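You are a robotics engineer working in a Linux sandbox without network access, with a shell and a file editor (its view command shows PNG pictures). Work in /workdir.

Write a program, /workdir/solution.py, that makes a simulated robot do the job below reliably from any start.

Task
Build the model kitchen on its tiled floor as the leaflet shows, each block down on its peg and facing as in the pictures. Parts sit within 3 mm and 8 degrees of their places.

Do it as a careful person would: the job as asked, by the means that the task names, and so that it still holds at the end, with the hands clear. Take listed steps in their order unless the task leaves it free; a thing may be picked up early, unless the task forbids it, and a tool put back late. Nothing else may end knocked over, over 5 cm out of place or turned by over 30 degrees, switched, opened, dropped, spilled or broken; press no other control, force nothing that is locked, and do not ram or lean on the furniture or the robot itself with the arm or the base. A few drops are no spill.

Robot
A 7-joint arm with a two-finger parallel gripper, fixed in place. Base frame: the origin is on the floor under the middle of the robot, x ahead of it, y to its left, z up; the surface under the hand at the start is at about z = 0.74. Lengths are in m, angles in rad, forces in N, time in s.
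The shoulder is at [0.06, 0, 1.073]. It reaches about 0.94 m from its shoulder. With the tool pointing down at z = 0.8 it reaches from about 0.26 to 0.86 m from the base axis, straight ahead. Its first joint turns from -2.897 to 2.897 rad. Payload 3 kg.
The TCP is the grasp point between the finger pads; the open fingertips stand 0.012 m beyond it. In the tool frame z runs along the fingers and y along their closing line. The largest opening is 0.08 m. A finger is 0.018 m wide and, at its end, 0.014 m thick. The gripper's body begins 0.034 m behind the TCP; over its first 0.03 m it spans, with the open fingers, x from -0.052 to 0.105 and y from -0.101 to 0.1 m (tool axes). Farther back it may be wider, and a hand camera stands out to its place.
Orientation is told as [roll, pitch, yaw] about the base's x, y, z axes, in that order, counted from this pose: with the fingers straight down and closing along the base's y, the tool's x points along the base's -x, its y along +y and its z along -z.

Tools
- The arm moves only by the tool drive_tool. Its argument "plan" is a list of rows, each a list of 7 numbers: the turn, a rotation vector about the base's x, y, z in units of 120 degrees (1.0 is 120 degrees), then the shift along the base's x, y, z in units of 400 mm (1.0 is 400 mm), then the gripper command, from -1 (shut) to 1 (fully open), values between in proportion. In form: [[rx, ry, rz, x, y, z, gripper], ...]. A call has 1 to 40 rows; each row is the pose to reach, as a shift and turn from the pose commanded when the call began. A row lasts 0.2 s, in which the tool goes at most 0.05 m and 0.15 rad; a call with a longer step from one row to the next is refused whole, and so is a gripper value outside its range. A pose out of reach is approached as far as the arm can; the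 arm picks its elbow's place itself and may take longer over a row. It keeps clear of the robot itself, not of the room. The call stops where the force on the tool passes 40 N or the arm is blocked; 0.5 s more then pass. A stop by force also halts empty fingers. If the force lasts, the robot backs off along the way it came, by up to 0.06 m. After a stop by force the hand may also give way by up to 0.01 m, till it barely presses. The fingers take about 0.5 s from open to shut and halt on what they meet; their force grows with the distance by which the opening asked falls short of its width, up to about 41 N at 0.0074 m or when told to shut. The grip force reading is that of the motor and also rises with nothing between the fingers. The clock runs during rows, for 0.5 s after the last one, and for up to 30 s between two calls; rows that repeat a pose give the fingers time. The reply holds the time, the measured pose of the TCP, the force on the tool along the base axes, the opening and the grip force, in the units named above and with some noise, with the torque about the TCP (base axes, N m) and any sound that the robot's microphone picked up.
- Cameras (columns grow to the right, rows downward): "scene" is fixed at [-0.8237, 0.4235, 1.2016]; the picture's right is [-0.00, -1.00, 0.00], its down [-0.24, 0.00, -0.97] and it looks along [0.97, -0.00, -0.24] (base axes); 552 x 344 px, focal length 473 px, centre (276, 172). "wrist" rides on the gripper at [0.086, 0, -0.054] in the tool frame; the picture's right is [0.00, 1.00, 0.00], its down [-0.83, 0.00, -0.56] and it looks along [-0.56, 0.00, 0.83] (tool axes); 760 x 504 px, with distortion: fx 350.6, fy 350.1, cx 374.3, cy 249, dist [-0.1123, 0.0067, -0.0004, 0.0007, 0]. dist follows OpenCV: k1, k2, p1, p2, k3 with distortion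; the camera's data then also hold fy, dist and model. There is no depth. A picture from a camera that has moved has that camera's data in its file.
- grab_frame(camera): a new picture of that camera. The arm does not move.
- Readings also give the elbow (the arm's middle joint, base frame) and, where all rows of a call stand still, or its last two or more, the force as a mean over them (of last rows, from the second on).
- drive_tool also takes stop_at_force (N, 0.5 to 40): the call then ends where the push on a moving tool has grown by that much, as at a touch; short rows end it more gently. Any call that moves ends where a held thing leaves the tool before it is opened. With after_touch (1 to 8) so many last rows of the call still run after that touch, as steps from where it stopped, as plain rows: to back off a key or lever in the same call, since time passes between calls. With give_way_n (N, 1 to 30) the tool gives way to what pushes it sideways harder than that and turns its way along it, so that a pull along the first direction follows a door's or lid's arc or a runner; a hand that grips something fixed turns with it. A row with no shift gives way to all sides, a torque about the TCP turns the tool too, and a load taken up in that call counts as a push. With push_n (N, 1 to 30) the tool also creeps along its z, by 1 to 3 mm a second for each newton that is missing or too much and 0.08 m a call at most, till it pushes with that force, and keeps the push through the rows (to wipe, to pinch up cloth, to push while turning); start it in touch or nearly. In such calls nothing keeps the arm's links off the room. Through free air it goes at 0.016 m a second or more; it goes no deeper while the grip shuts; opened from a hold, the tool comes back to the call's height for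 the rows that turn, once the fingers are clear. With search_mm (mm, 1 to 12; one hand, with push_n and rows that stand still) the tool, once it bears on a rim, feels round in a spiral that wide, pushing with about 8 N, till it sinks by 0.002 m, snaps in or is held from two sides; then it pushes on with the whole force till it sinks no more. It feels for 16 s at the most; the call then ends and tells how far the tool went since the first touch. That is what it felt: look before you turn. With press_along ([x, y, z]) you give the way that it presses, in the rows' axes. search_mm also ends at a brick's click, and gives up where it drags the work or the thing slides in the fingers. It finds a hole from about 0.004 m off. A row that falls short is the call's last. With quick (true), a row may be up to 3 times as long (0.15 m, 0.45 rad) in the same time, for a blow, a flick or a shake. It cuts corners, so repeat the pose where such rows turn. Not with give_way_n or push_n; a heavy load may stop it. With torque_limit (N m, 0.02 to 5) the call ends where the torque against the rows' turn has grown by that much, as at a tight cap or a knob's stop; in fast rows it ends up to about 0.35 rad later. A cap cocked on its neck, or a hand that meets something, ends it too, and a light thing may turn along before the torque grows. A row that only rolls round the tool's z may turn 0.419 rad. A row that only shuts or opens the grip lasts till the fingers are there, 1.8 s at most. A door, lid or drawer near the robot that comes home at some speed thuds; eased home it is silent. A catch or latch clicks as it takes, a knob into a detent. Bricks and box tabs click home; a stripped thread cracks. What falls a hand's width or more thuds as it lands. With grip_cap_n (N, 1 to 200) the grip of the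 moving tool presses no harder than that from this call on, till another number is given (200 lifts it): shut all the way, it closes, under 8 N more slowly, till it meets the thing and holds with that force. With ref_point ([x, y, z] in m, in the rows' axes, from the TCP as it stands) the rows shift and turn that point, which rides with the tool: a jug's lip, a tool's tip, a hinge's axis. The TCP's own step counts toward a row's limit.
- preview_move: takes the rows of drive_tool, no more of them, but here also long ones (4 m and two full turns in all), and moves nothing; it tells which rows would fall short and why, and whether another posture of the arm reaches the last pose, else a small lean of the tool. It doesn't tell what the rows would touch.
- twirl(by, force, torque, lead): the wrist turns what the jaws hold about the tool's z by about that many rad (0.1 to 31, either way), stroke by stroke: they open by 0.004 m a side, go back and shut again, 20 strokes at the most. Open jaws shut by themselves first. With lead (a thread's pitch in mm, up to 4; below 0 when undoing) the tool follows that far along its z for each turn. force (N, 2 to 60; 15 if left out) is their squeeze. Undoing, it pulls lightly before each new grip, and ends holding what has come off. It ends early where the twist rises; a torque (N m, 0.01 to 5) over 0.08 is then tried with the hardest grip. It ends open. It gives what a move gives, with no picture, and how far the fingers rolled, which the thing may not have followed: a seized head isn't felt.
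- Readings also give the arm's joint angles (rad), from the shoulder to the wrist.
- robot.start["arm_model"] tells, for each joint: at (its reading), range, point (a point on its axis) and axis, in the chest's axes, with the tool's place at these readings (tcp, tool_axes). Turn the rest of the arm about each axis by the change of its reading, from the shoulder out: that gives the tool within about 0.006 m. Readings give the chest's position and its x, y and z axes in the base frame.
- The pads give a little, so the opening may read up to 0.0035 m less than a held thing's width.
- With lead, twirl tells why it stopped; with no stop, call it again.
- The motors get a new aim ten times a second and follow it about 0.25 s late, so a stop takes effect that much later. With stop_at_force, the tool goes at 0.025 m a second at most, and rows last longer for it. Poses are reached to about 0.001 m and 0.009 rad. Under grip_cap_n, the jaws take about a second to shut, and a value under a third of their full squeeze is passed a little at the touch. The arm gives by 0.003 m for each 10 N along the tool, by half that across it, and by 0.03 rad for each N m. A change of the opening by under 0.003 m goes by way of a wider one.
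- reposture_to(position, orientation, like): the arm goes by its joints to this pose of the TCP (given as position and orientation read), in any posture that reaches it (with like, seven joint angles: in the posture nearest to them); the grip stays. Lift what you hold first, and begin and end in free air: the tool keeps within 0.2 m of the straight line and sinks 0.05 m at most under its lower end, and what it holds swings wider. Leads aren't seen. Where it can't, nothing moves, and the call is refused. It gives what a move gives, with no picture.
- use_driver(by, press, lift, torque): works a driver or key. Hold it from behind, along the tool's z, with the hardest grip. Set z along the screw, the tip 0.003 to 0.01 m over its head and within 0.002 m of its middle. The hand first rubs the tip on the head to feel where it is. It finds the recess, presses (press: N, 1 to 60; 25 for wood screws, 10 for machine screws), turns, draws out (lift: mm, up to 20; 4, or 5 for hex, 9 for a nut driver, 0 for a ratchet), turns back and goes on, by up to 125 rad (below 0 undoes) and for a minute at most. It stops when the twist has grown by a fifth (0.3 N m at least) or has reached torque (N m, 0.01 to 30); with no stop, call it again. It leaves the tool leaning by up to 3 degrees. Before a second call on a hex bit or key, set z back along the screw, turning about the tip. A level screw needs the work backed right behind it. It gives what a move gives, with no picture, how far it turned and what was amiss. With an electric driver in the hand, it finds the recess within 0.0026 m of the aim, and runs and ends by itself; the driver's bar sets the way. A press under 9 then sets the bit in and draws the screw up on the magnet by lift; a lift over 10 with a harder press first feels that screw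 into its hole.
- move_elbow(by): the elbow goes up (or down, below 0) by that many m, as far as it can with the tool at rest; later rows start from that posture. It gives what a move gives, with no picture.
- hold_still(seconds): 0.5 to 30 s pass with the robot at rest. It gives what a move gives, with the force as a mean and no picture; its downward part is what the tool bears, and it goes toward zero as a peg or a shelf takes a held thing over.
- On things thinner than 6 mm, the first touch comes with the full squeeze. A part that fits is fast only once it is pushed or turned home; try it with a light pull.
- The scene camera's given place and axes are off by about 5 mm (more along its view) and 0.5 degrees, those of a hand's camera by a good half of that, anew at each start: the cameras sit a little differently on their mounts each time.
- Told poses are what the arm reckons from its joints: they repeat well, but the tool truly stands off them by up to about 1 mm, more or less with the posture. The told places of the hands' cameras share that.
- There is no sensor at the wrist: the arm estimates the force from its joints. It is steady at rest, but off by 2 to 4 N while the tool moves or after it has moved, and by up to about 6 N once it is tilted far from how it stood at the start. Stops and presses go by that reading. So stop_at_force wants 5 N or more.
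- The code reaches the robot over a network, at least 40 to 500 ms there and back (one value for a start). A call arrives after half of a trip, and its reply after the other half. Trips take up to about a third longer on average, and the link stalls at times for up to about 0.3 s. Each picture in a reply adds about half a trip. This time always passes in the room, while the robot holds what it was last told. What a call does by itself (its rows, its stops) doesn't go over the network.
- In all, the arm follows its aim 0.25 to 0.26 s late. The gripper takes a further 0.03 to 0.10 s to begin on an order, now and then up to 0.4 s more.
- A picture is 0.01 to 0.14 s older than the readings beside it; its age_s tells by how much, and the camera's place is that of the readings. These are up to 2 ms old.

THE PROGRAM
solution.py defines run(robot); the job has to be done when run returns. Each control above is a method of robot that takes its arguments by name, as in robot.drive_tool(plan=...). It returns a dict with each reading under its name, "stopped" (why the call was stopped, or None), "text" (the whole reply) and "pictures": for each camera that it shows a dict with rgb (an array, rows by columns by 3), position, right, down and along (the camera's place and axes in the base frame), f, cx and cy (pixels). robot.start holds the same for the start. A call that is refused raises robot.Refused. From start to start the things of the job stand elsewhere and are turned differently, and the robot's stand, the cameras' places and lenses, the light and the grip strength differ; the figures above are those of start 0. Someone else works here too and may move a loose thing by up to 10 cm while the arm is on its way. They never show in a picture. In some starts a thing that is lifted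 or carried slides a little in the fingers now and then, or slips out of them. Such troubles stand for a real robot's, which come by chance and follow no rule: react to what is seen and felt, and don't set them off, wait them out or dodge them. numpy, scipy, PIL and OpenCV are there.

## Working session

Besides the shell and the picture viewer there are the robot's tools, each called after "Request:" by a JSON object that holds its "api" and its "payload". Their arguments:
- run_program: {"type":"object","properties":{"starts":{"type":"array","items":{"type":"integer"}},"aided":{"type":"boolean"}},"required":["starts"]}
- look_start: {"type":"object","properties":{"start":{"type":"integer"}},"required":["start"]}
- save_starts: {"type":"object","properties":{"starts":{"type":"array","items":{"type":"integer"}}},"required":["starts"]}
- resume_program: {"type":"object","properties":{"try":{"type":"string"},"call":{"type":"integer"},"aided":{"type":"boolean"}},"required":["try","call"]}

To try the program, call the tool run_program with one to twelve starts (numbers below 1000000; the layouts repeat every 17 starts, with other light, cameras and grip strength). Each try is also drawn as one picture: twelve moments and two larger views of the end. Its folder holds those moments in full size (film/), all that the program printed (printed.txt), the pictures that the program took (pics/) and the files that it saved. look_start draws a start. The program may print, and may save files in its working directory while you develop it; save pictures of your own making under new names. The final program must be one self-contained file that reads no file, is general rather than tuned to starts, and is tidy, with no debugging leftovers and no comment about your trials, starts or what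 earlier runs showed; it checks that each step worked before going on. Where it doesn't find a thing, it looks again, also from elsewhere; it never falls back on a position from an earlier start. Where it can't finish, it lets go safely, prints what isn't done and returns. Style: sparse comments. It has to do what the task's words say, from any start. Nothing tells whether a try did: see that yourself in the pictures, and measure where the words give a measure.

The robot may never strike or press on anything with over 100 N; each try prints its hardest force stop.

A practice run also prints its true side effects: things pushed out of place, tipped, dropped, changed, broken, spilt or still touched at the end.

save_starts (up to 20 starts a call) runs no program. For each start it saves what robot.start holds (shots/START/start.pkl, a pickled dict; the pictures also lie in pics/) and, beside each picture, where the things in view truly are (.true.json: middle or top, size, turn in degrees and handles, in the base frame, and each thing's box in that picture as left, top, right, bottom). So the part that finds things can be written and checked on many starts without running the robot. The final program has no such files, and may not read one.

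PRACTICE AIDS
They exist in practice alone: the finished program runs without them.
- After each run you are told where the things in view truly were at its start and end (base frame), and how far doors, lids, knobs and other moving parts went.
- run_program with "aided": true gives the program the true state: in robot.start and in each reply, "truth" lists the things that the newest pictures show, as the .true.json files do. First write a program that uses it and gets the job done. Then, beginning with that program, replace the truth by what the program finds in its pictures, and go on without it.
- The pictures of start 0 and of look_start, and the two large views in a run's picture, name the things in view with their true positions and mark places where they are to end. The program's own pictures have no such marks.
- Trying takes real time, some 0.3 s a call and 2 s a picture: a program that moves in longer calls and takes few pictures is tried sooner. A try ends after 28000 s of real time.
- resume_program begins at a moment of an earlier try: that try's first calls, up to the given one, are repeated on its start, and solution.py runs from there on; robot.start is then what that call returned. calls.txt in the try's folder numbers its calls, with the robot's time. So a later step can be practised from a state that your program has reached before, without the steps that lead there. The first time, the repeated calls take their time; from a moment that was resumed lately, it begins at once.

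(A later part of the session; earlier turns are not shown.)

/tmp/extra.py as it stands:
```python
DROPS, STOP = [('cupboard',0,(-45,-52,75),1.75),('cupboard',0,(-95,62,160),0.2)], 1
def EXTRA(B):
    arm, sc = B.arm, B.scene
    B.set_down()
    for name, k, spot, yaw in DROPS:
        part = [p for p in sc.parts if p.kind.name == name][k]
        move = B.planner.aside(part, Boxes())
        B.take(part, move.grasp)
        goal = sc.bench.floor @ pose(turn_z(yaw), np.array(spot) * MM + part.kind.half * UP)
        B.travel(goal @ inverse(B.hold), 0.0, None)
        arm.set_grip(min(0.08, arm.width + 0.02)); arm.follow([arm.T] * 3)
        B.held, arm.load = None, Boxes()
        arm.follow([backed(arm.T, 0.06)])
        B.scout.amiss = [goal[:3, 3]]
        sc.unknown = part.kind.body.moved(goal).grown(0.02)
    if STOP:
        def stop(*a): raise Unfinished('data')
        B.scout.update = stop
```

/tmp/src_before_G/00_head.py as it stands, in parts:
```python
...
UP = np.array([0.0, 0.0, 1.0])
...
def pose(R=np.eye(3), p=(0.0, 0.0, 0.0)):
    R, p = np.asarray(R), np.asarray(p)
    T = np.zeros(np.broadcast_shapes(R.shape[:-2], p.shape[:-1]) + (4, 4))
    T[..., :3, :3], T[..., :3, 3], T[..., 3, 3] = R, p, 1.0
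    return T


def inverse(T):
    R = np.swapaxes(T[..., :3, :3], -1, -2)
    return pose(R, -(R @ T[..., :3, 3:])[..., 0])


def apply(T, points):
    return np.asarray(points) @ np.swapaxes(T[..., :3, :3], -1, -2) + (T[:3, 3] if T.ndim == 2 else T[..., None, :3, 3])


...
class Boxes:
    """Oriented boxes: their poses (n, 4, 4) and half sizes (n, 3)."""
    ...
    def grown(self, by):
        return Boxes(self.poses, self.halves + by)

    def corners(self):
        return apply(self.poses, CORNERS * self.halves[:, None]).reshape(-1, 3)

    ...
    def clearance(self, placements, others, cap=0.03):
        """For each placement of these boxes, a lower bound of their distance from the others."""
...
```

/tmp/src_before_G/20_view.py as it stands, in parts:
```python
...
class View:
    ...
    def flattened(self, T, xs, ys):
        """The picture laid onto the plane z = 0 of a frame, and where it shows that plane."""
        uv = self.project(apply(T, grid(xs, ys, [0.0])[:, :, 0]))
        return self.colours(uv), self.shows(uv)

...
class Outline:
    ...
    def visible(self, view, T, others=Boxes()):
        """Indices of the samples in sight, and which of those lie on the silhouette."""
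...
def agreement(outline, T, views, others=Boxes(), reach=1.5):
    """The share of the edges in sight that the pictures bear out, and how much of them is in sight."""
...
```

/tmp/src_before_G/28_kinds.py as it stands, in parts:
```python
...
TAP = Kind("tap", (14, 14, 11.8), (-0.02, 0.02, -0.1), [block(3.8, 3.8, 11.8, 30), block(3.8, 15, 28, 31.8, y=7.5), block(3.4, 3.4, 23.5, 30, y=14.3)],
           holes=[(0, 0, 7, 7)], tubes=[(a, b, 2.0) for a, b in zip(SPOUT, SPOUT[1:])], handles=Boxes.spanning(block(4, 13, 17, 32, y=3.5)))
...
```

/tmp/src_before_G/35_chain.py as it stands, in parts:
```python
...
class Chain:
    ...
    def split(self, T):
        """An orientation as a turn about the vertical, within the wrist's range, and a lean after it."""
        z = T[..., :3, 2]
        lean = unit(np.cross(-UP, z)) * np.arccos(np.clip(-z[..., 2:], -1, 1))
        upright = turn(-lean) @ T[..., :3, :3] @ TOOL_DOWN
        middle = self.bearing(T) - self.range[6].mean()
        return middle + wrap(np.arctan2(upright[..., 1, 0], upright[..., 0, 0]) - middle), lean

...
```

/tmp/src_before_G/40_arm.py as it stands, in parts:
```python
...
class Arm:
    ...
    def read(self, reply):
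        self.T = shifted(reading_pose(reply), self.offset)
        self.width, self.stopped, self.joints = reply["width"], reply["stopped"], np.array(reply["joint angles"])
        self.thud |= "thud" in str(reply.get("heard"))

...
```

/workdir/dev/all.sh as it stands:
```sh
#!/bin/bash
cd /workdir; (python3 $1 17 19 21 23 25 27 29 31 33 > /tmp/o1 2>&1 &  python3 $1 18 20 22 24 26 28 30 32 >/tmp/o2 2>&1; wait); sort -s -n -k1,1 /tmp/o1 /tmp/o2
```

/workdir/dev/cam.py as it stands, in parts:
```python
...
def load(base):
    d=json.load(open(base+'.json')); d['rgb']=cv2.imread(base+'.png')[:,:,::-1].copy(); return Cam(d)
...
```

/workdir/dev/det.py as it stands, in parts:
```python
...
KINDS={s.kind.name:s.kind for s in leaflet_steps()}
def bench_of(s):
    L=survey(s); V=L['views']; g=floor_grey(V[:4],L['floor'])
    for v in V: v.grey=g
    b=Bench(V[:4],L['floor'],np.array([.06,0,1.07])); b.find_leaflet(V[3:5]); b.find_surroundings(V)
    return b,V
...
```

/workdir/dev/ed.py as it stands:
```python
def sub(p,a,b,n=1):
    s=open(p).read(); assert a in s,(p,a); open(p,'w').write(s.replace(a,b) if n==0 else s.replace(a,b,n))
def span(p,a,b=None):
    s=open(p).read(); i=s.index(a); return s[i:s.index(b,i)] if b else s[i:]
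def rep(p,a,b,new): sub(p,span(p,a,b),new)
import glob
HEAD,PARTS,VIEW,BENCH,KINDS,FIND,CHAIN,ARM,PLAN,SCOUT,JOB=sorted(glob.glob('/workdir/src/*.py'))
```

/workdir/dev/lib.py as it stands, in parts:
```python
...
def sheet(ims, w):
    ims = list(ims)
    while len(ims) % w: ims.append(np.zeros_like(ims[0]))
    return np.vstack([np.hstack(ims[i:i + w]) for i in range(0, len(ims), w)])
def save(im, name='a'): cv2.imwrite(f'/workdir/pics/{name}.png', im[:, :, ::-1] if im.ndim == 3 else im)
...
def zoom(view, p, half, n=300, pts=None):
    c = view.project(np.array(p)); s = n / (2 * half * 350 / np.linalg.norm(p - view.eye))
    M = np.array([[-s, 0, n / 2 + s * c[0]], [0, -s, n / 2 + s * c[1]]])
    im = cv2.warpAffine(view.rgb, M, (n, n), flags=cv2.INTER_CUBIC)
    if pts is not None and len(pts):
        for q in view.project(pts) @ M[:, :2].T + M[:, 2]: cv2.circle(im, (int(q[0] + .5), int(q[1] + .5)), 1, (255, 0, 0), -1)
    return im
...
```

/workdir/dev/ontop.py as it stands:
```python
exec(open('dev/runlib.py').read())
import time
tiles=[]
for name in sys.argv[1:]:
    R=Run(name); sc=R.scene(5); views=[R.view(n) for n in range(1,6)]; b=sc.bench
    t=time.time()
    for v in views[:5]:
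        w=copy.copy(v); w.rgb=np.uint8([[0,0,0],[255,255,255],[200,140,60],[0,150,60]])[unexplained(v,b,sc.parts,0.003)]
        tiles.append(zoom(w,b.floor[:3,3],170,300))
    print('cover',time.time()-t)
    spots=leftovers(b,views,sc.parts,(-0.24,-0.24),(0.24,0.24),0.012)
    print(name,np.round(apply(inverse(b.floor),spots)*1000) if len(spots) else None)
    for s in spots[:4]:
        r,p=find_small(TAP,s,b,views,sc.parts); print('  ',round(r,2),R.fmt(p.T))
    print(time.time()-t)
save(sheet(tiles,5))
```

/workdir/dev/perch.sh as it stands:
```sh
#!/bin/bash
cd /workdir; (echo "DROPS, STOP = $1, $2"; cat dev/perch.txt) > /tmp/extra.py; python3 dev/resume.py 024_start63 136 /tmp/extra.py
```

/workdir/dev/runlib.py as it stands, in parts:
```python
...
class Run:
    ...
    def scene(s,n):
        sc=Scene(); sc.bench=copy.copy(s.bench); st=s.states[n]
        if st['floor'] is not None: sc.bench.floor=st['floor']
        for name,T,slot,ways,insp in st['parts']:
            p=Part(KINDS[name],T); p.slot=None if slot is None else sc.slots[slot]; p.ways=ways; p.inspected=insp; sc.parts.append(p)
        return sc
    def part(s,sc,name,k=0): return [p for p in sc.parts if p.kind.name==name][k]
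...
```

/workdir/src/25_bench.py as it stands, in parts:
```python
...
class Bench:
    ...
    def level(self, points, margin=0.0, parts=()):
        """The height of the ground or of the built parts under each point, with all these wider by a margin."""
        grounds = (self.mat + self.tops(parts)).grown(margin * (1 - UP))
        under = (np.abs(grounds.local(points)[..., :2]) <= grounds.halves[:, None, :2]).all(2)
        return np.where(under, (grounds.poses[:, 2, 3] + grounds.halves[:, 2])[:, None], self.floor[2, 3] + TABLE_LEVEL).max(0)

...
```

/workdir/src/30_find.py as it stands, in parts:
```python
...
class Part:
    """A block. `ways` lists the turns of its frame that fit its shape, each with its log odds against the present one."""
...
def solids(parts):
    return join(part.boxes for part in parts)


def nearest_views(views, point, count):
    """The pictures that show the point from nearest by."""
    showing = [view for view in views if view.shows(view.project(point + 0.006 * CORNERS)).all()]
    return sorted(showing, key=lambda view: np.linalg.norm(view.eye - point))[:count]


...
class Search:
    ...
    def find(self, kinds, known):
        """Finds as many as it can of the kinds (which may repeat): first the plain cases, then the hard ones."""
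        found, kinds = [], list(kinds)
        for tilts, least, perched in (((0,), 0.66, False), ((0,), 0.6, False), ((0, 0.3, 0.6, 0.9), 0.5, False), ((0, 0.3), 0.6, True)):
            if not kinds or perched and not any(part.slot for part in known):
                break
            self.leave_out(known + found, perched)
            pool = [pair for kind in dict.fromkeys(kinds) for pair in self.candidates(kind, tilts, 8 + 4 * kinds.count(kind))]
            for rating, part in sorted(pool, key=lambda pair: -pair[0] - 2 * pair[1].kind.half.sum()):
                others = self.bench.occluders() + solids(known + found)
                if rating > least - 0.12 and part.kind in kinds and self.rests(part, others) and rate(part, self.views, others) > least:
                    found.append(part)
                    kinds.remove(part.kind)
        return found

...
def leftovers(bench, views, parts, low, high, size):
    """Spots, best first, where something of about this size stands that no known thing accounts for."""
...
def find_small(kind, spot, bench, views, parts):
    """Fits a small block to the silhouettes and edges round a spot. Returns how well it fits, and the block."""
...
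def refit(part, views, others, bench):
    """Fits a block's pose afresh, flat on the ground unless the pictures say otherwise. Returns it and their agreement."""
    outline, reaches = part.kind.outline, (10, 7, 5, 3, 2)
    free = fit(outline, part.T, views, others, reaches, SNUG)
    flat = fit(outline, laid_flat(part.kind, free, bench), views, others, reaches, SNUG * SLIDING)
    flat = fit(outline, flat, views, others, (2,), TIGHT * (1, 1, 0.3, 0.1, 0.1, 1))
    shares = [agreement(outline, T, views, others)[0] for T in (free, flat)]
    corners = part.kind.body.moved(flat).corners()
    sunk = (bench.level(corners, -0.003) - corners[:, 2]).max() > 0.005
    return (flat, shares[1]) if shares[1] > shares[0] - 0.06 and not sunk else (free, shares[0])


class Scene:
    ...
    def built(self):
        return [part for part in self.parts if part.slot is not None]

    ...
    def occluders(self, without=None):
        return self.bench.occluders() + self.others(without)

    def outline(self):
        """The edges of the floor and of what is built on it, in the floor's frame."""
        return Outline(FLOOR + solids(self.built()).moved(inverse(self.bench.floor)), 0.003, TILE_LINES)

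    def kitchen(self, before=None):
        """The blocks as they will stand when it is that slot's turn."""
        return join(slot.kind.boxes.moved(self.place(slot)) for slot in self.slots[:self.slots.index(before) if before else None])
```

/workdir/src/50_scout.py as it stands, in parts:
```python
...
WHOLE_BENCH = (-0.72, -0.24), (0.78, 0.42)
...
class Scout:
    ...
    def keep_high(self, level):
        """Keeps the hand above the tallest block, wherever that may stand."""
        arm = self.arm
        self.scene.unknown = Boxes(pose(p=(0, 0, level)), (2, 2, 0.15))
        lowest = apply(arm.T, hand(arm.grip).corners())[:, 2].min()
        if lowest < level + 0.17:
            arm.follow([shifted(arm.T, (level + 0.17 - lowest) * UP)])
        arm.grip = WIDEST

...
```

View /workdir/pics/a.png

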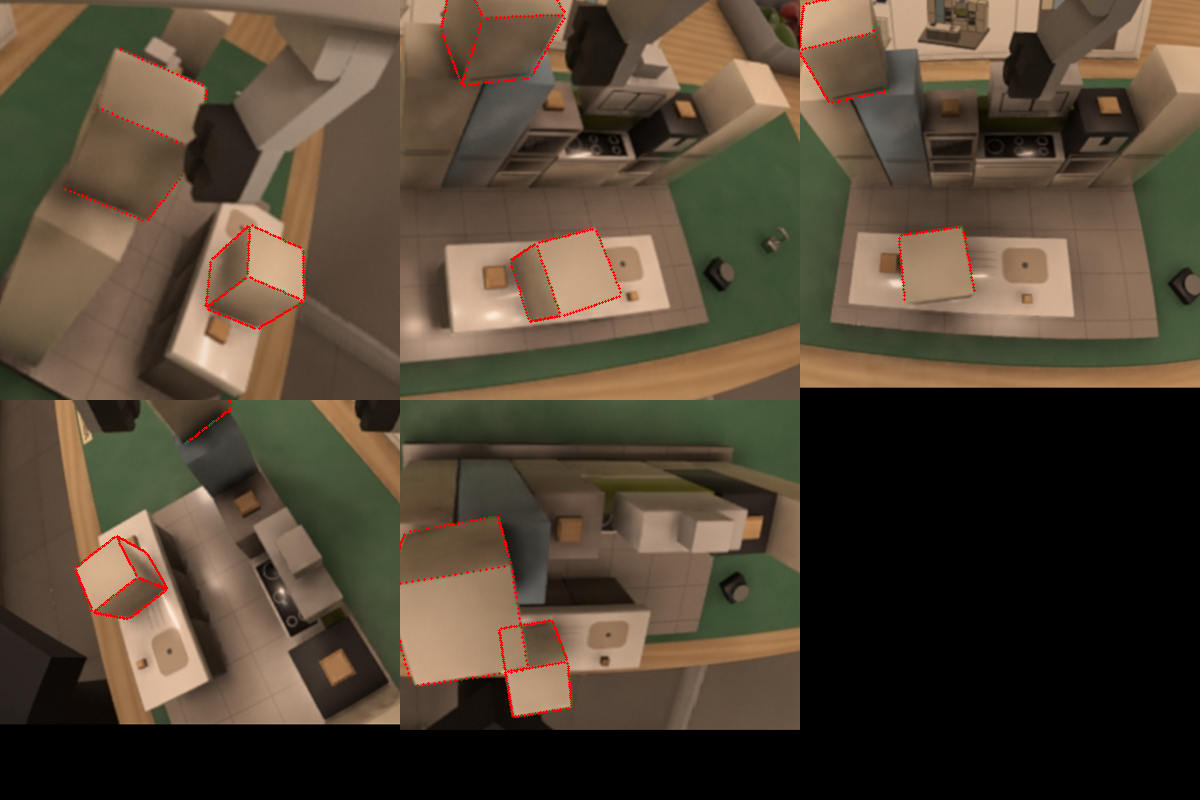

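```bash
cd /workdir && cat > /tmp/g5.py <<'EOF'
exec(open('dev/ed.py').read())
sub(FIND, """        for tilts, least, perched in (((0,), 0.66, False), ((0,), 0.6, False), ((0, 0.3, 0.6, 0.9), 0.5, False), ((0, 0.3), 0.6, True)):
            if not kinds or perched and not any(part.slot for part in known):
                break
""", """        for tilts, least, perched in (((0,), 0.66, False), ((0,), 0.6, False), ((0, 0.3), 0.57, True), ((0, 0.3, 0.6, 0.9), 0.5, False)):
            if not kinds or perched and not any(part.slot for part in known):
                continue
""")
sub(SCOUT, "self.scene.unknown = Boxes(pose(p=(0, 0, level)), (2, 2, 0.15))", "self.scene.unknown = Boxes(pose(p=(0, 0, level)), (2, 2, 0.15)) + solids(self.scene.built()).grown(0.045 * UP)")
sub(SCOUT, "Keeps the hand above the tallest block, wherever that may stand.", "Keeps the hand above the tallest block, wherever that may stand, and above what may lie on the kitchen.")
EOF
python3 /tmp/g5.py; cat /tmp/planall.txt | cut -c1-200 | head -60;  dev/perch.sh "[('cupboard',0,(-45,-52,75),1.75),('cupboard',0,(-95,62,160),0.2)]" 0
```

```text
17 101s ! isl>(-570,-80):6.8/0/0 spl:3.4/15/15 isl>(239,0):0.9/0/0 isl>(-180,-79):9.3/16/30 islP:7.7/0/0 isl:4.4/0/0 sca>(219,-9):5.6/19/30
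18 109s ! isl>(-589,-69):6.8/0/0 hob>(-509,20)P:9.7/15/15 lar>(110,170):1.9/30/30 isl>(60,-49):6.7/0/0 islP:6.0/0/0 isl>(300,-19):1.8/4/15 isl:4.4/0/0 tap:3.6/15/15 sca>(210,-39):6.3/30/30
19 76s wid>(2,0):2.7/30/41 low>(-277,-39):1.8/13/30 fri>(542,-79):5.4/15/15 fri:4.2/30/60 isl>(62,-49):7.1/15/15 islP:6.1/0/0 isl>(-247,110)P:15.1/15/15 isl:4.0/0/0 sca>(-227,50):4.4/15/15
20 99s ! isl>(251,-39):7.0/0/0 hoo>(-388,-79):7.5/0/0 hoo>(-398,-79):3.6/30/60 ove>(-118,160):1.7/0/0 cof>(-388,160):3.2/45/45 isl>(271,100):1.4/15/15 isl>(-178,-39):9.4/30/30 islP:8.2/0/0 isl>(401,-6
21 109s ! isl>(240,-39):5.6/0/0 hob:3.1/0/0 ove>(-229,90):3.6/27/45 spl>(540,-89):10.8/0/0 spl>(90,-49):4.8/30/60 fri>(510,60):2.7/15/67 lar>(190,40):2.0/7/45 isl>(350,30):0.8/0/0 isl>(-229,-79):1.5/0
22 78s ! isl>(-571,-89):7.4/0/0 ! sca>(178,-79):5.0/0/0 low>(-191,-29):1.7/0/0 cof>(-351,130):1.5/15/15 isl>(28,-9):7.1/0/0 islP:5.6/0/0 isl>(378,50):1.9/1/15 isl:4.4/0/0 tap:4.5/15/15
23 63s cof>(177,-51):1.9/0/0 isl>(67,-52):7.1/15/15 islP:6.2/0/0 isl>(-302,-34):2.0/2/15 isl:4.5/0/0
24 65s ! isl>(-279,160)P:15.5/0/0 ! tap>(160,-79)H:4.6/0/0 low>(-119,150):1.5/0/0 low>(-489,-9):3.5/15/15 ove>(-369,20):7.3/0/0 ove>(-369,20):2.9/30/60 isl>(250,-19):1.0/15/15 isl>(70,-49):8.0/30/30 i
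25 66s ! isl>(-259,80)P:14.8/0/0 spl>(-599,-70):9.4/0/0 spl:5.4/45/45 ove>(-389,-19):5.0/15/15 isl>(60,-39):6.6/0/0 islP:6.1/0/0 isl:4.7/0/0 sca>(260,-79):6.2/15/15
26 80s ! isl>(-561,60):7.5/0/0 ove>(-91,160):1.2/0/0 low>(-281,160):1.5/0/0 low>(-191,-59):1.4/15/15 spl>(498,-80):10.7/15/15 spl:5.3/45/45 isl>(-261,-19):2.3/17/30 lar>(518,-80):8.6/15/15 lar>(248,60
27 68s ! isl>(-329,-20):5.9/0/0 ! fri>(49,160):1.2/15/15 ! lar>(-40,170):0.8/0/0 ! tap>(170,-79)H:8.5/30/30 low>(-539,9):5.6/0/0 low:4.7/45/45 cof:3.4/45/45 lar>(179,160):1.4/13/45 isl>(70,-49):6.9/0/
28 58s low:4.4/30/30 ove>(-221,50):2.9/15/15 cof:3.4/45/45 cup>(-81,170):1.0/12/30 fri>(588,-49):6.1/30/30 fri>(408,30):2.7/30/60 lar>(88,170):1.7/21/60 isl>(68,-49):6.7/0/0 islP:6.3/0/0 isl>(238,10):
29 58s ! isl>(-542,-40):6.6/0/0 low>(-412,0):1.5/0/0 isl>(297,-49):0.9/0/0 isl>(27,-9):6.8/0/0 islP:5.5/0/0 isl:4.4/0/0 sca>(277,-39):3.5/0/0
30 43s ! isl>(540,-79):6.6/0/0 ove>(-409,-49):4.6/45/45 isl>(90,-49):8.5/15/15 islP:6.8/0/0 isl:4.4/0/0 tap>(370,0):10.4/15/15 tap:5.8/30/60
31 91s ! isl>(-250,110)P:13.9/0/0 ! lar>(79,160):0.5/0/0 ! isl>(359,-69):1.1/0/0 ! sca>(259,90):6.6/30/30 low:7.0/48/45 cup>(-380,100):3.4/30/30 isl>(-240,-69):1.4/15/15 fri>(-380,80):10.7/45/45 fri>(
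32 64s ! isl>(569,-79):10.0/15/15 low>(-71,160):1.2/15/15 lar>(-281,100):7.6/30/30 isl>(69,-49):8.3/13/0 islP:6.3/0/0 isl>(299,-19):1.6/0/0 isl:4.5/0/0 tap:3.2/0/0
33 63s ! isl>(-560,-79):6.7/0/0 low>(-110,160):1.0/0/0 hoo>(-190,-29):4.8/15/62 isl>(-210,-59):1.2/15/15 isl>(99,-49):8.1/30/30 islP:7.1/0/0 isl:4.4/0/0 tap>(359,-69):10.2/0/0 tap:5.8/30/60 sca:3.2/15
call 501 held tap
```

Request:
{"api": "resume_program", "payload": {"try": "024_start63", "call": 501}}

```text
start 63: the program ran to its end; ended at 1604 s after 215 calls; force stops 0; side effects: none; picture: runs/031_start63/film.png
truly, at the start (base frame, m): model floor middle [0.366, 0.338, 0.76], turned -45.0 degrees; wide drawer block middle [0.158, 0.448, 0.779], turned -50.0 degrees; hob worktop block middle [0.006, 0.567, 0.758], turned -30.0 degrees; splashback block middle [0.148, 0.638, 0.77], turned -101.0 degrees; cooker hood block middle [0.366, 0.549, 0.775], turned 24.0 degrees; low drawer block middle [0.132, 0.73, 0.769], turned 97.0 degrees; double oven block middle [0.243, 0.638, 0.788], turned -161.0 degrees; top cupboard block middle [0.354, 0.709, 0.762], turned -178.0 degrees; tall larder block middle [0.619, 0.355, 0.823], turned 87.0 degrees; low drawer block middle [0.075, 0.475, 0.769], turned -56.0 degrees; coffee machine block middle [0.174, 0.526, 0.788], turned 5.0 degrees; top cupboard block middle [0.247, 0.78, 0.762], turned 41.0 degrees; tall larder block middle [0.659, 0.195, 0.823], turned 39.0 degrees; tall fridge block middle [0.646, 0.275, 0.823], turned 65.0 degrees; island unit block middle [0.745, 0.296, 0.768], turned 21.0 degrees; island unit block middle [0.53, 0.209, 0.778], turned 122.0 degrees
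truly, at the end (base frame, m): model floor middle [0.366, 0.338, 0.76], turned -45.0 degrees; wide drawer block middle [0.425, 0.367, 0.794], turned -45.0 degrees; hob worktop block middle [0.425, 0.367, 0.825], turned -45.0 degrees; splashback block middle [0.434, 0.376, 0.847], turned 135.0 degrees; cooker hood block middle [0.432, 0.373, 0.886], turned -45.0 degrees; low drawer block middle [0.465, 0.327, 0.784], turned -45.0 degrees; double oven block middle [0.385, 0.407, 0.836], turned -45.0 degrees; top cupboard block middle [0.465, 0.327, 0.89], turned -45.0 degrees; tall larder block middle [0.326, 0.466, 0.838], turned -44.0 degrees; low drawer block middle [0.385, 0.408, 0.784], turned -45.0 degrees; coffee machine block middle [0.465, 0.327, 0.836], turned -44.0 degrees; top cupboard block middle [0.385, 0.407, 0.89], turned -45.0 degrees; tall larder block middle [0.494, 0.298, 0.838], turned -45.0 degrees; tall fridge block middle [0.356, 0.437, 0.838], turned -45.0 degrees; island unit block middle [0.31, 0.324, 0.793], turned -45.0 degrees; island unit block middle [0.273, 0.36, 0.793], turned -45.0 degrees
Trying again: the cupboard is not where it was.
The kitchen is built.
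t=1604 cpu=66 pics=60 open=0
```

```bash
cd /workdir && grep -c -E "STUCK|NOROUTE" /tmp/planall.txt; grep '^#' runs/031_start63/log.txt | cut -c1-200 | sed -n 18,140p; cat dev/small.py
```

```text
0
# <cupboard (-43.3,-50.4,84.3 y-169.9 t0.5) riv6>
# <cupboard (-93.4,62.1,169.4 y11.2 t0.3) riv0>
# inspect <cupboard (-93.4,62.1,169.4 y11.2 t0.3) riv0>
#     refit (-93.8,63.1,169.1 y11.8 t0.5) 0.6123
#     refit (-93.4,62.0,169.3 y11.0 t0.0) 0.6666
#     orient cupboard [-0.  31.5 32.6 33.7 34.1]
# take <cupboard (-93.4,62.0,169.3 y11.0 t0.0) riv0> grasp(w40 c1.00 at[0. 0. 0.] z[ 0.  0. -1.] x[1. 0. 0.])
#     refit (-94.6,62.5,168.9 y11.8 t0.2) 0.7902
#     refit (-93.6,62.5,169.9 y11.0 t0.1) 0.6165
# check_hold  =>  share 0.64 d [-1.2 -0.3  0.6] rot [ 0.1  0.9 -0.2]
# put (-36.5,62.0,125.0 y-0.0 t0.0) slot
# check_hold  =>  share 0.85 d [-1.5 -0.4  0.6] rot [ 0.3  0.6 -0.3]
# lower (-35.9,62.0,124.8 y-0.1 t0.1) => 0.0005 (-36.8,62.6,125.3 y-0.0 t0.4)
# misfit <cupboard (-36.5,62.0,125.0 y-0.0 t0.0) riv0>  => (-36.7,61.7,124.7 y-0.2 t0.4) 0.8152 0.0007 
# inspect <cupboard (-43.3,-50.4,84.3 y-169.9 t0.5) riv6>
#     refit (-45.3,-50.2,83.5 y-169.8 t0.2) 0.8423
#     refit (-43.5,-50.2,85.0 y-169.4 t0.9) 0.7106
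#     orient cupboard [-0.   3.5  4.3  7.1 12.8]
#     refit (-41.6,-49.3,22.0 y-167.7 t0.0) 0.7909
#     refit (-41.7,-49.4,22.0 y-167.7 t0.0) 0.7858
#     orient cupboard [-0.   3.5  4.3  7.1 12.7]
#     refit (-37.9,-48.0,22.0 y-171.8 t0.0) 0.4026
#     refit (-40.0,-46.8,21.7 y-176.6 t3.5) 0.6510
#     orient cupboard [-0.   3.5  4.3  7.1 13.3]
#     orient cupboard [-0.   3.5  4.3  7.1 12.8]
#     refit (-35.7,-46.3,22.0 y180.0 t0.0) 0.3427
# !! track the cupboard is not where it was
# recover 
# update  [-0.28112676 -0.24      ] [0.19887324 0.15284475] => None missing []
# <scale (186.5,-52.6,-9.1 y-145.7 t2.5) riv6>
# <tap (280.4,-30.4,-9.2 y28.9 t0.0) riv0>
# <cupboard (-44.0,-50.4,84.2 y-80.2 t0.7) riv11>
# inspect <cupboard (-44.0,-50.4,84.2 y-80.2 t0.7) riv11>
# creep [-0.6  0.1  0.1]
#     refit (-46.1,-49.9,83.8 y-80.0 t0.4) 0.8363
#     refit (-44.2,-50.2,84.4 y-80.2 t0.5) 0.7709
#     orient cupboard [-0.   1.8  3.5  3.6 16.9]
#     refit (-43.2,-50.6,84.1 y-79.3 t0.9) 0.7997
#     refit (-44.1,-50.2,84.5 y-80.1 t0.6) 0.6979
#     orient cupboard [-0.   1.7  1.8  3.6 19.9]
#     refit (-44.8,-51.5,83.7 y-169.6 t0.4) 0.7939
#     refit (-44.3,-50.5,84.5 y-170.2 t0.3) 0.6961
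#     orient cupboard [-0.   6.1  7.3  8.  30.1]
#     refit (-44.3,-49.9,84.1 y-169.8 t0.3) 0.7691
#     refit (-44.2,-50.3,84.5 y-169.7 t0.5) 0.7098
#     orient cupboard [-0.   7.3  8.   9.3 35.6]
#     refit (-45.4,-50.5,83.7 y-169.6 t0.2) 0.8578
#     refit (-44.4,-50.2,84.4 y-169.6 t0.1) 0.7728
#     orient cupboard [-0.   8.   9.3 12.3 38.2]
#     refit (-44.5,-51.7,83.5 y-169.5 t0.8) 0.7619
#     refit (-44.5,-50.2,84.4 y-169.1 t0.2) 0.6777
#     orient cupboard [-0.   7.6  8.9 12.  43.6]
# take <cupboard (-44.5,-50.2,84.4 y-169.1 t0.2) riv2> grasp(w40 c1.00 at[0. 0. 0.] z[ 0. -0. -1.] x[ 0.  1. -0.])
#     refit (-44.0,-50.0,83.9 y-169.9 t0.5) 0.7225
#     refit (-44.5,-50.4,84.3 y-168.2 t0.6) 0.6318
# check_hold  =>  share 0.58 d [-0.6 -0.3  0.2] rot [-0.1  0.2  0.2]
# put (-239.7,-49.6,7.0 y-150.0 t0.0) None
# check_hold  =>  share 0.74 d [-0.5 -0.3  0.4] rot [-0.2 -0.7  0.3]
# lower (-239.7,-49.6,7.0 y-150.0 t0.0) => 0.0003 (-239.4,-49.9,7.3 y-149.9 t0.3)
#     refit (-239.6,-50.0,7.0 y-150.4 t0.0) 0.7834
#     refit (-239.6,-50.0,7.0 y-150.4 t0.0) 0.7834
# inspect <cupboard (-239.6,-50.0,7.0 y-150.4 t0.0) riv2>
#     refit (-238.3,-51.5,7.1 y-150.9 t0.0) 0.6907
#     refit (-239.4,-50.4,7.4 y-150.3 t0.0) 0.6395
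#     orient cupboard [-0.  28.  28.4 31.1 64.7]
# take <cupboard (-239.4,-50.7,7.6 y-150.5 t0.1) riv0> grasp(w40 c1.00 at[-0.  0.  0.] z[ 0.  0. -1.] x[-1.  0. -0.])
#     refit (-240.5,-50.4,6.9 y-150.4 t0.0) 0.8587
#     refit (-239.7,-50.1,7.3 y-150.0 t0.0) 0.6410
# check_hold  =>  share 0.61 d [-0.5 -0.5 -0.8] rot [ 0.2  0.9 -0.2]
# put (77.5,62.0,125.0 y-0.0 t0.0) slot
# check_hold  =>  share 0.81 d [-0.7 -0.4 -0.6] rot [ 0.4  1.2 -0.4]
# lower (78.6,60.9,125.1 y-0.2 t0.2) => 0.0001 (78.1,61.1,125.2 y-0.2 t0.3)
# misfit <cupboard (77.5,62.0,125.0 y-0.0 t0.0) riv0>  => (77.5,62.1,124.4 y-0.3 t0.7) 0.7573 0.0010 
# take <tap (280.4,-30.4,-9.2 y28.9 t0.0) riv0> grasp(w14 c0.32 at[ 0. -0. 10.] z[ 0.  0. -1.] x[ 0. -1. -0.])
#     refit (280.5,-30.2,-9.1 y28.3 t0.0) 0.6515
#     refit (280.5,-30.4,-9.1 y28.9 t0.0) 0.6979
# check_hold  =>  share 0.77 d [-1.  -0.3 -0.4] rot [-0. -0. -0.]
# put (16.7,-66.0,67.9 y-0.0 t0.0) slot
# check_hold  =>  share 0.82 d [-1.  -0.3 -0.5] rot [ 0.   0.1 -0. ]
# lower (16.7,-66.1,68.6 y0.1 t0.1) => -0.0003 (16.8,-65.7,68.3 y0.3 t0.3)
# misfit <tap (16.7,-66.0,67.9 y-0.0 t0.0) riv0>  => (17.1,-66.0,67.9 y0.1 t0.8) 0.5216 0.0005 
# misfit <tap (16.7,-66.0,67.9 y-0.0 t0.0) riv0>  => (17.1,-65.8,68.0 y0.3 t0.5) 0.5761 0.0005 
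# inspect <scale (186.5,-52.6,-9.1 y-145.7 t2.5) riv6>
# go_by_joints 2.3560 0.4000 -2.2780 1.5000 0 1.8999 -2.2690 => None 
# go_by_joints 0.0780 0.4000 0 1.5000 0 1.2400 -2.2690 => None 
#     find_small 1.3123 <scale (185.4,-53.1,-9.4 y-144.9 t0.2) riv6>
#     refind_small (185.4,-53.0,-9.4 y-143.9 t0.6) 0.7902
#     orient scale [-0.   0.   7.4  7.4 15.5]
#     refit (187.0,-52.6,-10.2 y34.4 t0.0) 0.8319
#     refit (185.6,-53.1,-9.6 y34.7 t0.0) 0.7826
#     orient scale [-0.   0.   9.4  9.4 27.3]
# creep [ 0.   0.6 -0. ]
#     refit (184.8,-51.4,-10.3 y34.9 t0.0) 0.8023
#     refit (185.3,-53.1,-9.4 y34.5 t0.0) 0.7919
#     orient scale [-0.   0.  10.5 10.5 37.2]
# go_by_joints 0.8010 0.4000 -0.5990 1.5000 0 1.3096 -0.8520 => None 
# go_by_joints 0.2020 0.4000 0 1.5000 0 1.2400 -0.8520 => None 
# creep [-0.3 -0.6 -0.1]
#     refit (185.4,-55.0,-10.2 y32.3 t0.0) 0.8266
#     refit (185.4,-53.0,-9.4 y34.4 t0.0) 0.7946
#     orient scale [-0.   0.  13.4 13.4 47.8]
# take <scale (185.5,-53.1,-9.2 y33.4 t1.5) riv0> grasp(w24 c0.42 at[ 0. -0.  9.] z[ 0.  0. -1.] x[ 0. -1. -0.])
#     refit (185.2,-52.3,-10.1 y34.6 t0.0) 0.6942
#     refit (185.3,-52.6,-9.5 y34.7 t0.0) 0.7562
# check_hold  =>  share 0.66 d [-0.1 -0.4 -0.3] rot [ 0.  -0.4 -0. ]
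# put (-80.5,-45.5,66.8 y-0.0 t0.0) slot
# check_hold  =>  share 0.61 d [-0.3 -0.4 -0.2] rot [ 0.1 -0.2 -0.1]
# lower (-80.0,-45.2,67.4 y-0.0 t0.2) => 0.0000 (-80.6,-44.5,67.4 y-0.2 t0.4)
# misfit <scale (-80.5,-45.5,66.8 y-0.0 t0.0) riv0>  => (-80.7,-45.2,66.3 y0.2 t0.2) 0.7574 0.0007 
# check_kitchen 
# misfit <hob (20.5,62.0,57.0 y-0.0 t0.0) riv0>  => (20.3,62.1,56.3 y-0.2 t3.8) 0.8654 0.0014 
# misfit <hood (20.5,71.0,114.0 y-0.0 t0.0) riv0>  => (20.5,70.7,113.8 y0.0 t0.3) 0.8103 0.0005 
# misfit <fridge (-77.5,62.0,73.5 y-0.0 t0.0) riv0>  => (-76.9,61.5,73.6 y1.1 t0.6) 0.7683 0.0021 
# misfit <larder (-118.5,62.0,73.5 y-0.0 t0.0) riv0>  => (-119.4,61.6,73.2 y2.6 t0.2) 0.7481 0.0020 
# misfit <larder (118.5,62.0,73.5 y-0.0 t0.0) riv0>  => (118.5,62.3,73.5 y0.1 t0.2) 0.7356 0.0005 
# misfit <island top (-30.5,-50.0,56.5 y-0.0 t0.0) riv0>  => (-30.7,-50.2,56.5 y0.2 t0.2) 0.6754 0.0007 
# misfit <cupboard (-36.5,62.0,125.0 y-0.0 t0.0) riv0>  => (-36.2,62.1,125.0 y-0.2 t0.3) 0.7934 0.0005 
# misfit <cupboard (77.5,62.0,125.0 y-0.0 t0.0) riv0>  => (76.9,61.3,125.4 y-1.5 t0.5) 0.8139 0.0019 
# misfit <tap (16.7,-66.0,67.9 y-0.0 t0.0) riv0>  => (16.8,-65.5,68.1 y0.2 t1.1) 0.6345 0.0007 
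# misfit <scale (-80.5,-45.5,66.8 y-0.0 t0.0) riv0>  => (-80.7,-45.1,67.1 y-0.7 t0.5) 0.8264 0.0006 
exec(open('dev/det.py').read().split("if __name__")[0])
for s in map(int,sys.argv[1:]):
    b,V=bench_of(s); parts=[Part(KINDS[n],T) for n,T in pickle.load(open(f'/tmp/ori{s}.pkl','rb')) if KINDS[n] not in SMALL]; o=[]; ims=[]
    for kind in SMALL:
        spots=leftovers(b,V,parts,*WHOLE_BENCH,.012)
        fits=sorted([find_small(kind,sp,b,V,parts) for sp in spots[:4]],key=lambda p:-p[0]); p=fits[0][1]; parts.append(p)
        L=inverse(b.frame)@p.T
        o.append(f"{kind.name} {' '.join('%.2f'%f[0] for f in fits)} {np.round(L[:3,3]*1000)} t{math.degrees(math.acos(L[2,2])):.0f}")
        v=nearest_views(V,p.centre,2)
        ims+=[zoom(w,p.centre,.03,105,apply(p.T,kind.outline.points[kind.outline.visible(w,p.T)[0]])[::3] if k else None) for w,k in ((v[0],0),(v[0],1),(v[1],0))]
    print(s,' | '.join(o),flush=True)
    pickle.dump([(p.kind.name,p.T) for p in parts],open(f'/tmp/ori{s}.pkl','wb')); pickle.dump(ims,open(f'/tmp/ims{s}.pkl','wb'))
```

```bash
cd /workdir && cat > /tmp/g6.py <<'EOF'
exec(open('dev/ed.py').read())
sub(FIND, "    sunk = (bench.level(corners, -0.003) - corners[:, 2]).max() > 0.005\n",
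 "    sunk = max((bench.level(corners, -0.003) - corners[:, 2]).max(), -part.kind.body.clearance(flat[None], others, 0.0)[0]) > 0.005\n")
EOF
python3 /tmp/g6.py; sed -i 's/spots\[:4\]/spots[:6]/' dev/small.py; time dev/all.sh dev/small.py
```

```text
17 scale 1.20 0.79 0.78 0.77 0.74 0.74 [277. 172.   1.] t18 | tap 1.19 0.93 0.89 0.89 0.87 [413.  25.   7.] t2
18 scale 1.57 0.97 0.86 0.80 0.77 0.76 [430. 132.   6.] t0 | tap 1.23 0.94 0.88 0.86 0.85 [443.  63.   6.] t3
19 scale 1.58 0.90 0.86 0.73 0.65 0.43 [ 67. 144.   6.] t2 | tap 1.30 0.96 0.83 0.48 0.37 [438.  12.   7.] t2
20 scale 1.27 0.76 0.75 0.73 [461.  76.   1.] t29 | tap 0.94 0.87 0.76 [478.  21.  -3.] t86
21 scale 1.46 0.87 0.76 0.74 0.70 [266. 174.   0.] t19 | tap 1.25 0.93 0.90 0.65 [223.  67.   6.] t1
22 scale 1.57 0.80 0.72 0.68 0.64 0.62 [ 96. 172.  -4.] t2 | tap 1.17 0.88 0.83 0.78 0.77 0.68 [468. -59.  -4.] t2
23 scale 1.50 0.79 0.76 0.59 0.51 0.44 [234.  66.   6.] t1 | tap 1.21 0.82 0.79 0.75 0.53 0.52 [372.  81.   6.] t1
24 scale 1.59 0.85 0.83 0.77 0.68 0.67 [119. 131.   6.] t0 | tap 1.24 0.87 0.79 0.76 0.74 0.71 [ -21. -159.    6.] t2
25 scale 1.47 0.94 0.76 0.75 0.60 0.50 [  64. -182.   -5.] t1 | tap 1.15 0.97 0.92 0.76 0.67 [471.  96.  -4.] t1
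26 scale 1.54 0.91 0.82 [198.  89.   5.] t1 | tap 1.17 0.89 [463.  30.  -3.] t6
27 scale 1.58 0.97 0.79 0.76 0.71 [376. -10.   5.] t0 | tap 1.05 0.89 0.85 0.74 [363. 183.  -6.] t3
28 scale 1.33 0.93 0.93 0.88 0.86 0.72 [ 323. -166.    3.] t16 | tap 1.17 0.97 0.96 0.95 0.87 0.74 [ 436. -109.    6.] t3
29 scale 1.57 0.98 0.80 0.74 0.67 0.39 [188. -92.   6.] t1 | tap 1.22 0.92 0.78 0.76 0.69 0.37 [  76. -175.   -4.] t3
30 scale 1.49 0.75 0.70 0.68 0.66 [284. -80.   5.] t1 | tap 1.03 0.83 0.82 0.76 [470. 105.  -3.] t85
31 scale 1.58 0.98 0.90 0.83 0.81 0.69 [362. 190.  -5.] t2 | tap 1.27 0.95 0.91 0.86 0.68 0.48 [ 223. -124.    6.] t2
32 scale 1.58 0.81 0.72 0.72 0.68 0.67 [283. 116.   5.] t1 | tap 1.10 0.86 0.82 0.78 0.76 0.72 [478. 110.  -5.] t4
33 scale 1.54 1.13 0.83 0.67 0.63 0.59 [230.  56.   6.] t1 | tap 1.14 0.81 0.80 0.75 0.67 [249. 177.  -2.] t89
real	3m53.376s
user	6m17.083s
sys	0m30.441s
```

```bash
cd /workdir && cat > /tmp/fs.py <<'EOF'
exec(open('dev/det.py').read().split("if __name__")[0])
ims=[]
for s in map(int,sys.argv[1:]):
    b,V=bench_of(s); parts=[Part(KINDS[n],T) for n,T in pickle.load(open(f'/tmp/ori{s}.pkl','rb'))]
    spots=leftovers(b,V,parts,*WHOLE_BENCH,.012)
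    for sp in spots[:6]:
        r,p=find_small(TAP,sp,b,V,parts); v=nearest_views(V,p.centre,7)
        print(s,np.round(apply(inverse(b.frame),sp)*1000),round(r,2),'edges %.2f'%agreement(TAP.outline,p.T,v,b.occluders()+solids(parts))[0])
        if r>0.85: ims+=[zoom(w,p.centre,.04,160,apply(p.T,TAP.outline.points[TAP.outline.visible(w,p.T)[0]])[::3] if k else None) for w,k in ((v[0],1),(v[1],0))]
save(sheet(ims,10))
EOF
python3 /tmp/fs.py 17 25 28 31 20
```

```text
17 [-354. -144.   11.] 0.87 edges 0.56
17 [-417. -144.   11.] 0.89 edges 0.53
17 [-387. -144.   11.] 0.89 edges 0.55
17 [-204.  384.    1.] 0.93 edges 0.60
25 [-411. -147.   11.] 0.97 edges 0.60
25 [-357. -147.   11.] 0.92 edges 0.59
25 [129. 372.   1.] 0.67 edges 0.53
25 [-285.  369.    1.] 0.76 edges 0.37
28 [-198.  219.    1.] 0.87 edges 0.41
28 [-366. -144.   11.] 0.97 edges 0.61
28 [-417. -144.   11.] 0.95 edges 0.59
28 [-390. -144.   11.] 0.96 edges 0.60
28 [-210.  399.    1.] 0.74 edges 0.38
28 [759. 204.   1.] 0.52 edges 0.19
31 [-399. -144.   11.] 0.91 edges 0.55
31 [-363. -144.   11.] 0.86 edges 0.53
31 [231. 399.   1.] 0.95 edges 0.42
31 [-168.  384.    1.] 0.68 edges 0.34
31 [-312. -186.    1.] 0.48 edges 0.22
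31 [-414.  381.    1.] 0.69 edges 0.41
20 [-414. -147.   11.] 0.87 edges 0.47
20 [-372. -150.   11.] 0.76 edges 0.49
```

View /workdir/pics/a.png

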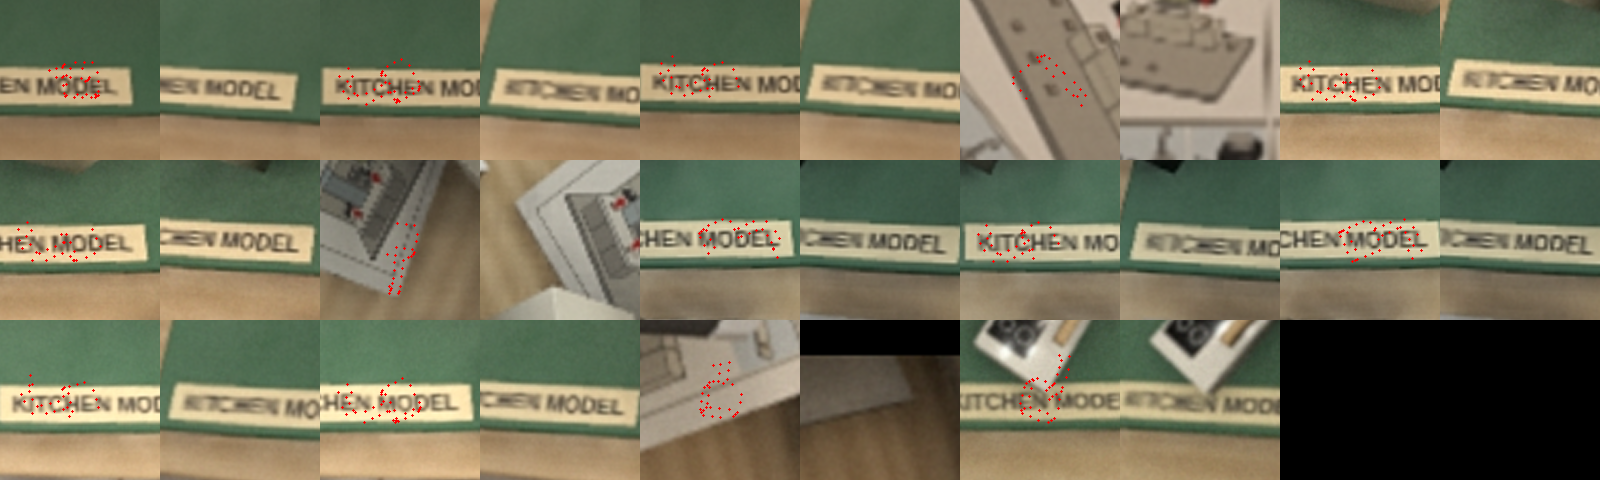

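```bash
cd /workdir && cat > /tmp/lb.py <<'EOF'
exec(open('dev/det.py').read().split("if __name__")[0])
ims=[]
for s in range(17,34):
    b,V=bench_of(s); p=apply(b.frame,(-0.385,-0.145,0)); v=nearest_views(V,p,1)[0]
    im=np.ascontiguousarray(np.uint8(v.flattened(b.frame,np.arange(-0.46,-0.31,0.0005),np.arange(-0.115,-0.17,-0.0005))[0].transpose(1,0,2)))
    cv2.rectangle(im,(int((-0.433+0.46)/0.0005),int((0.138-0.115)/0.0005)),(int((-0.337+0.46)/0.0005),int((0.156-0.115)/0.0005)),(255,0,0),1)
    ims.append(im)
save(sheet(ims,4))
EOF
python3 /tmp/lb.py
```

```text
(no output)
```

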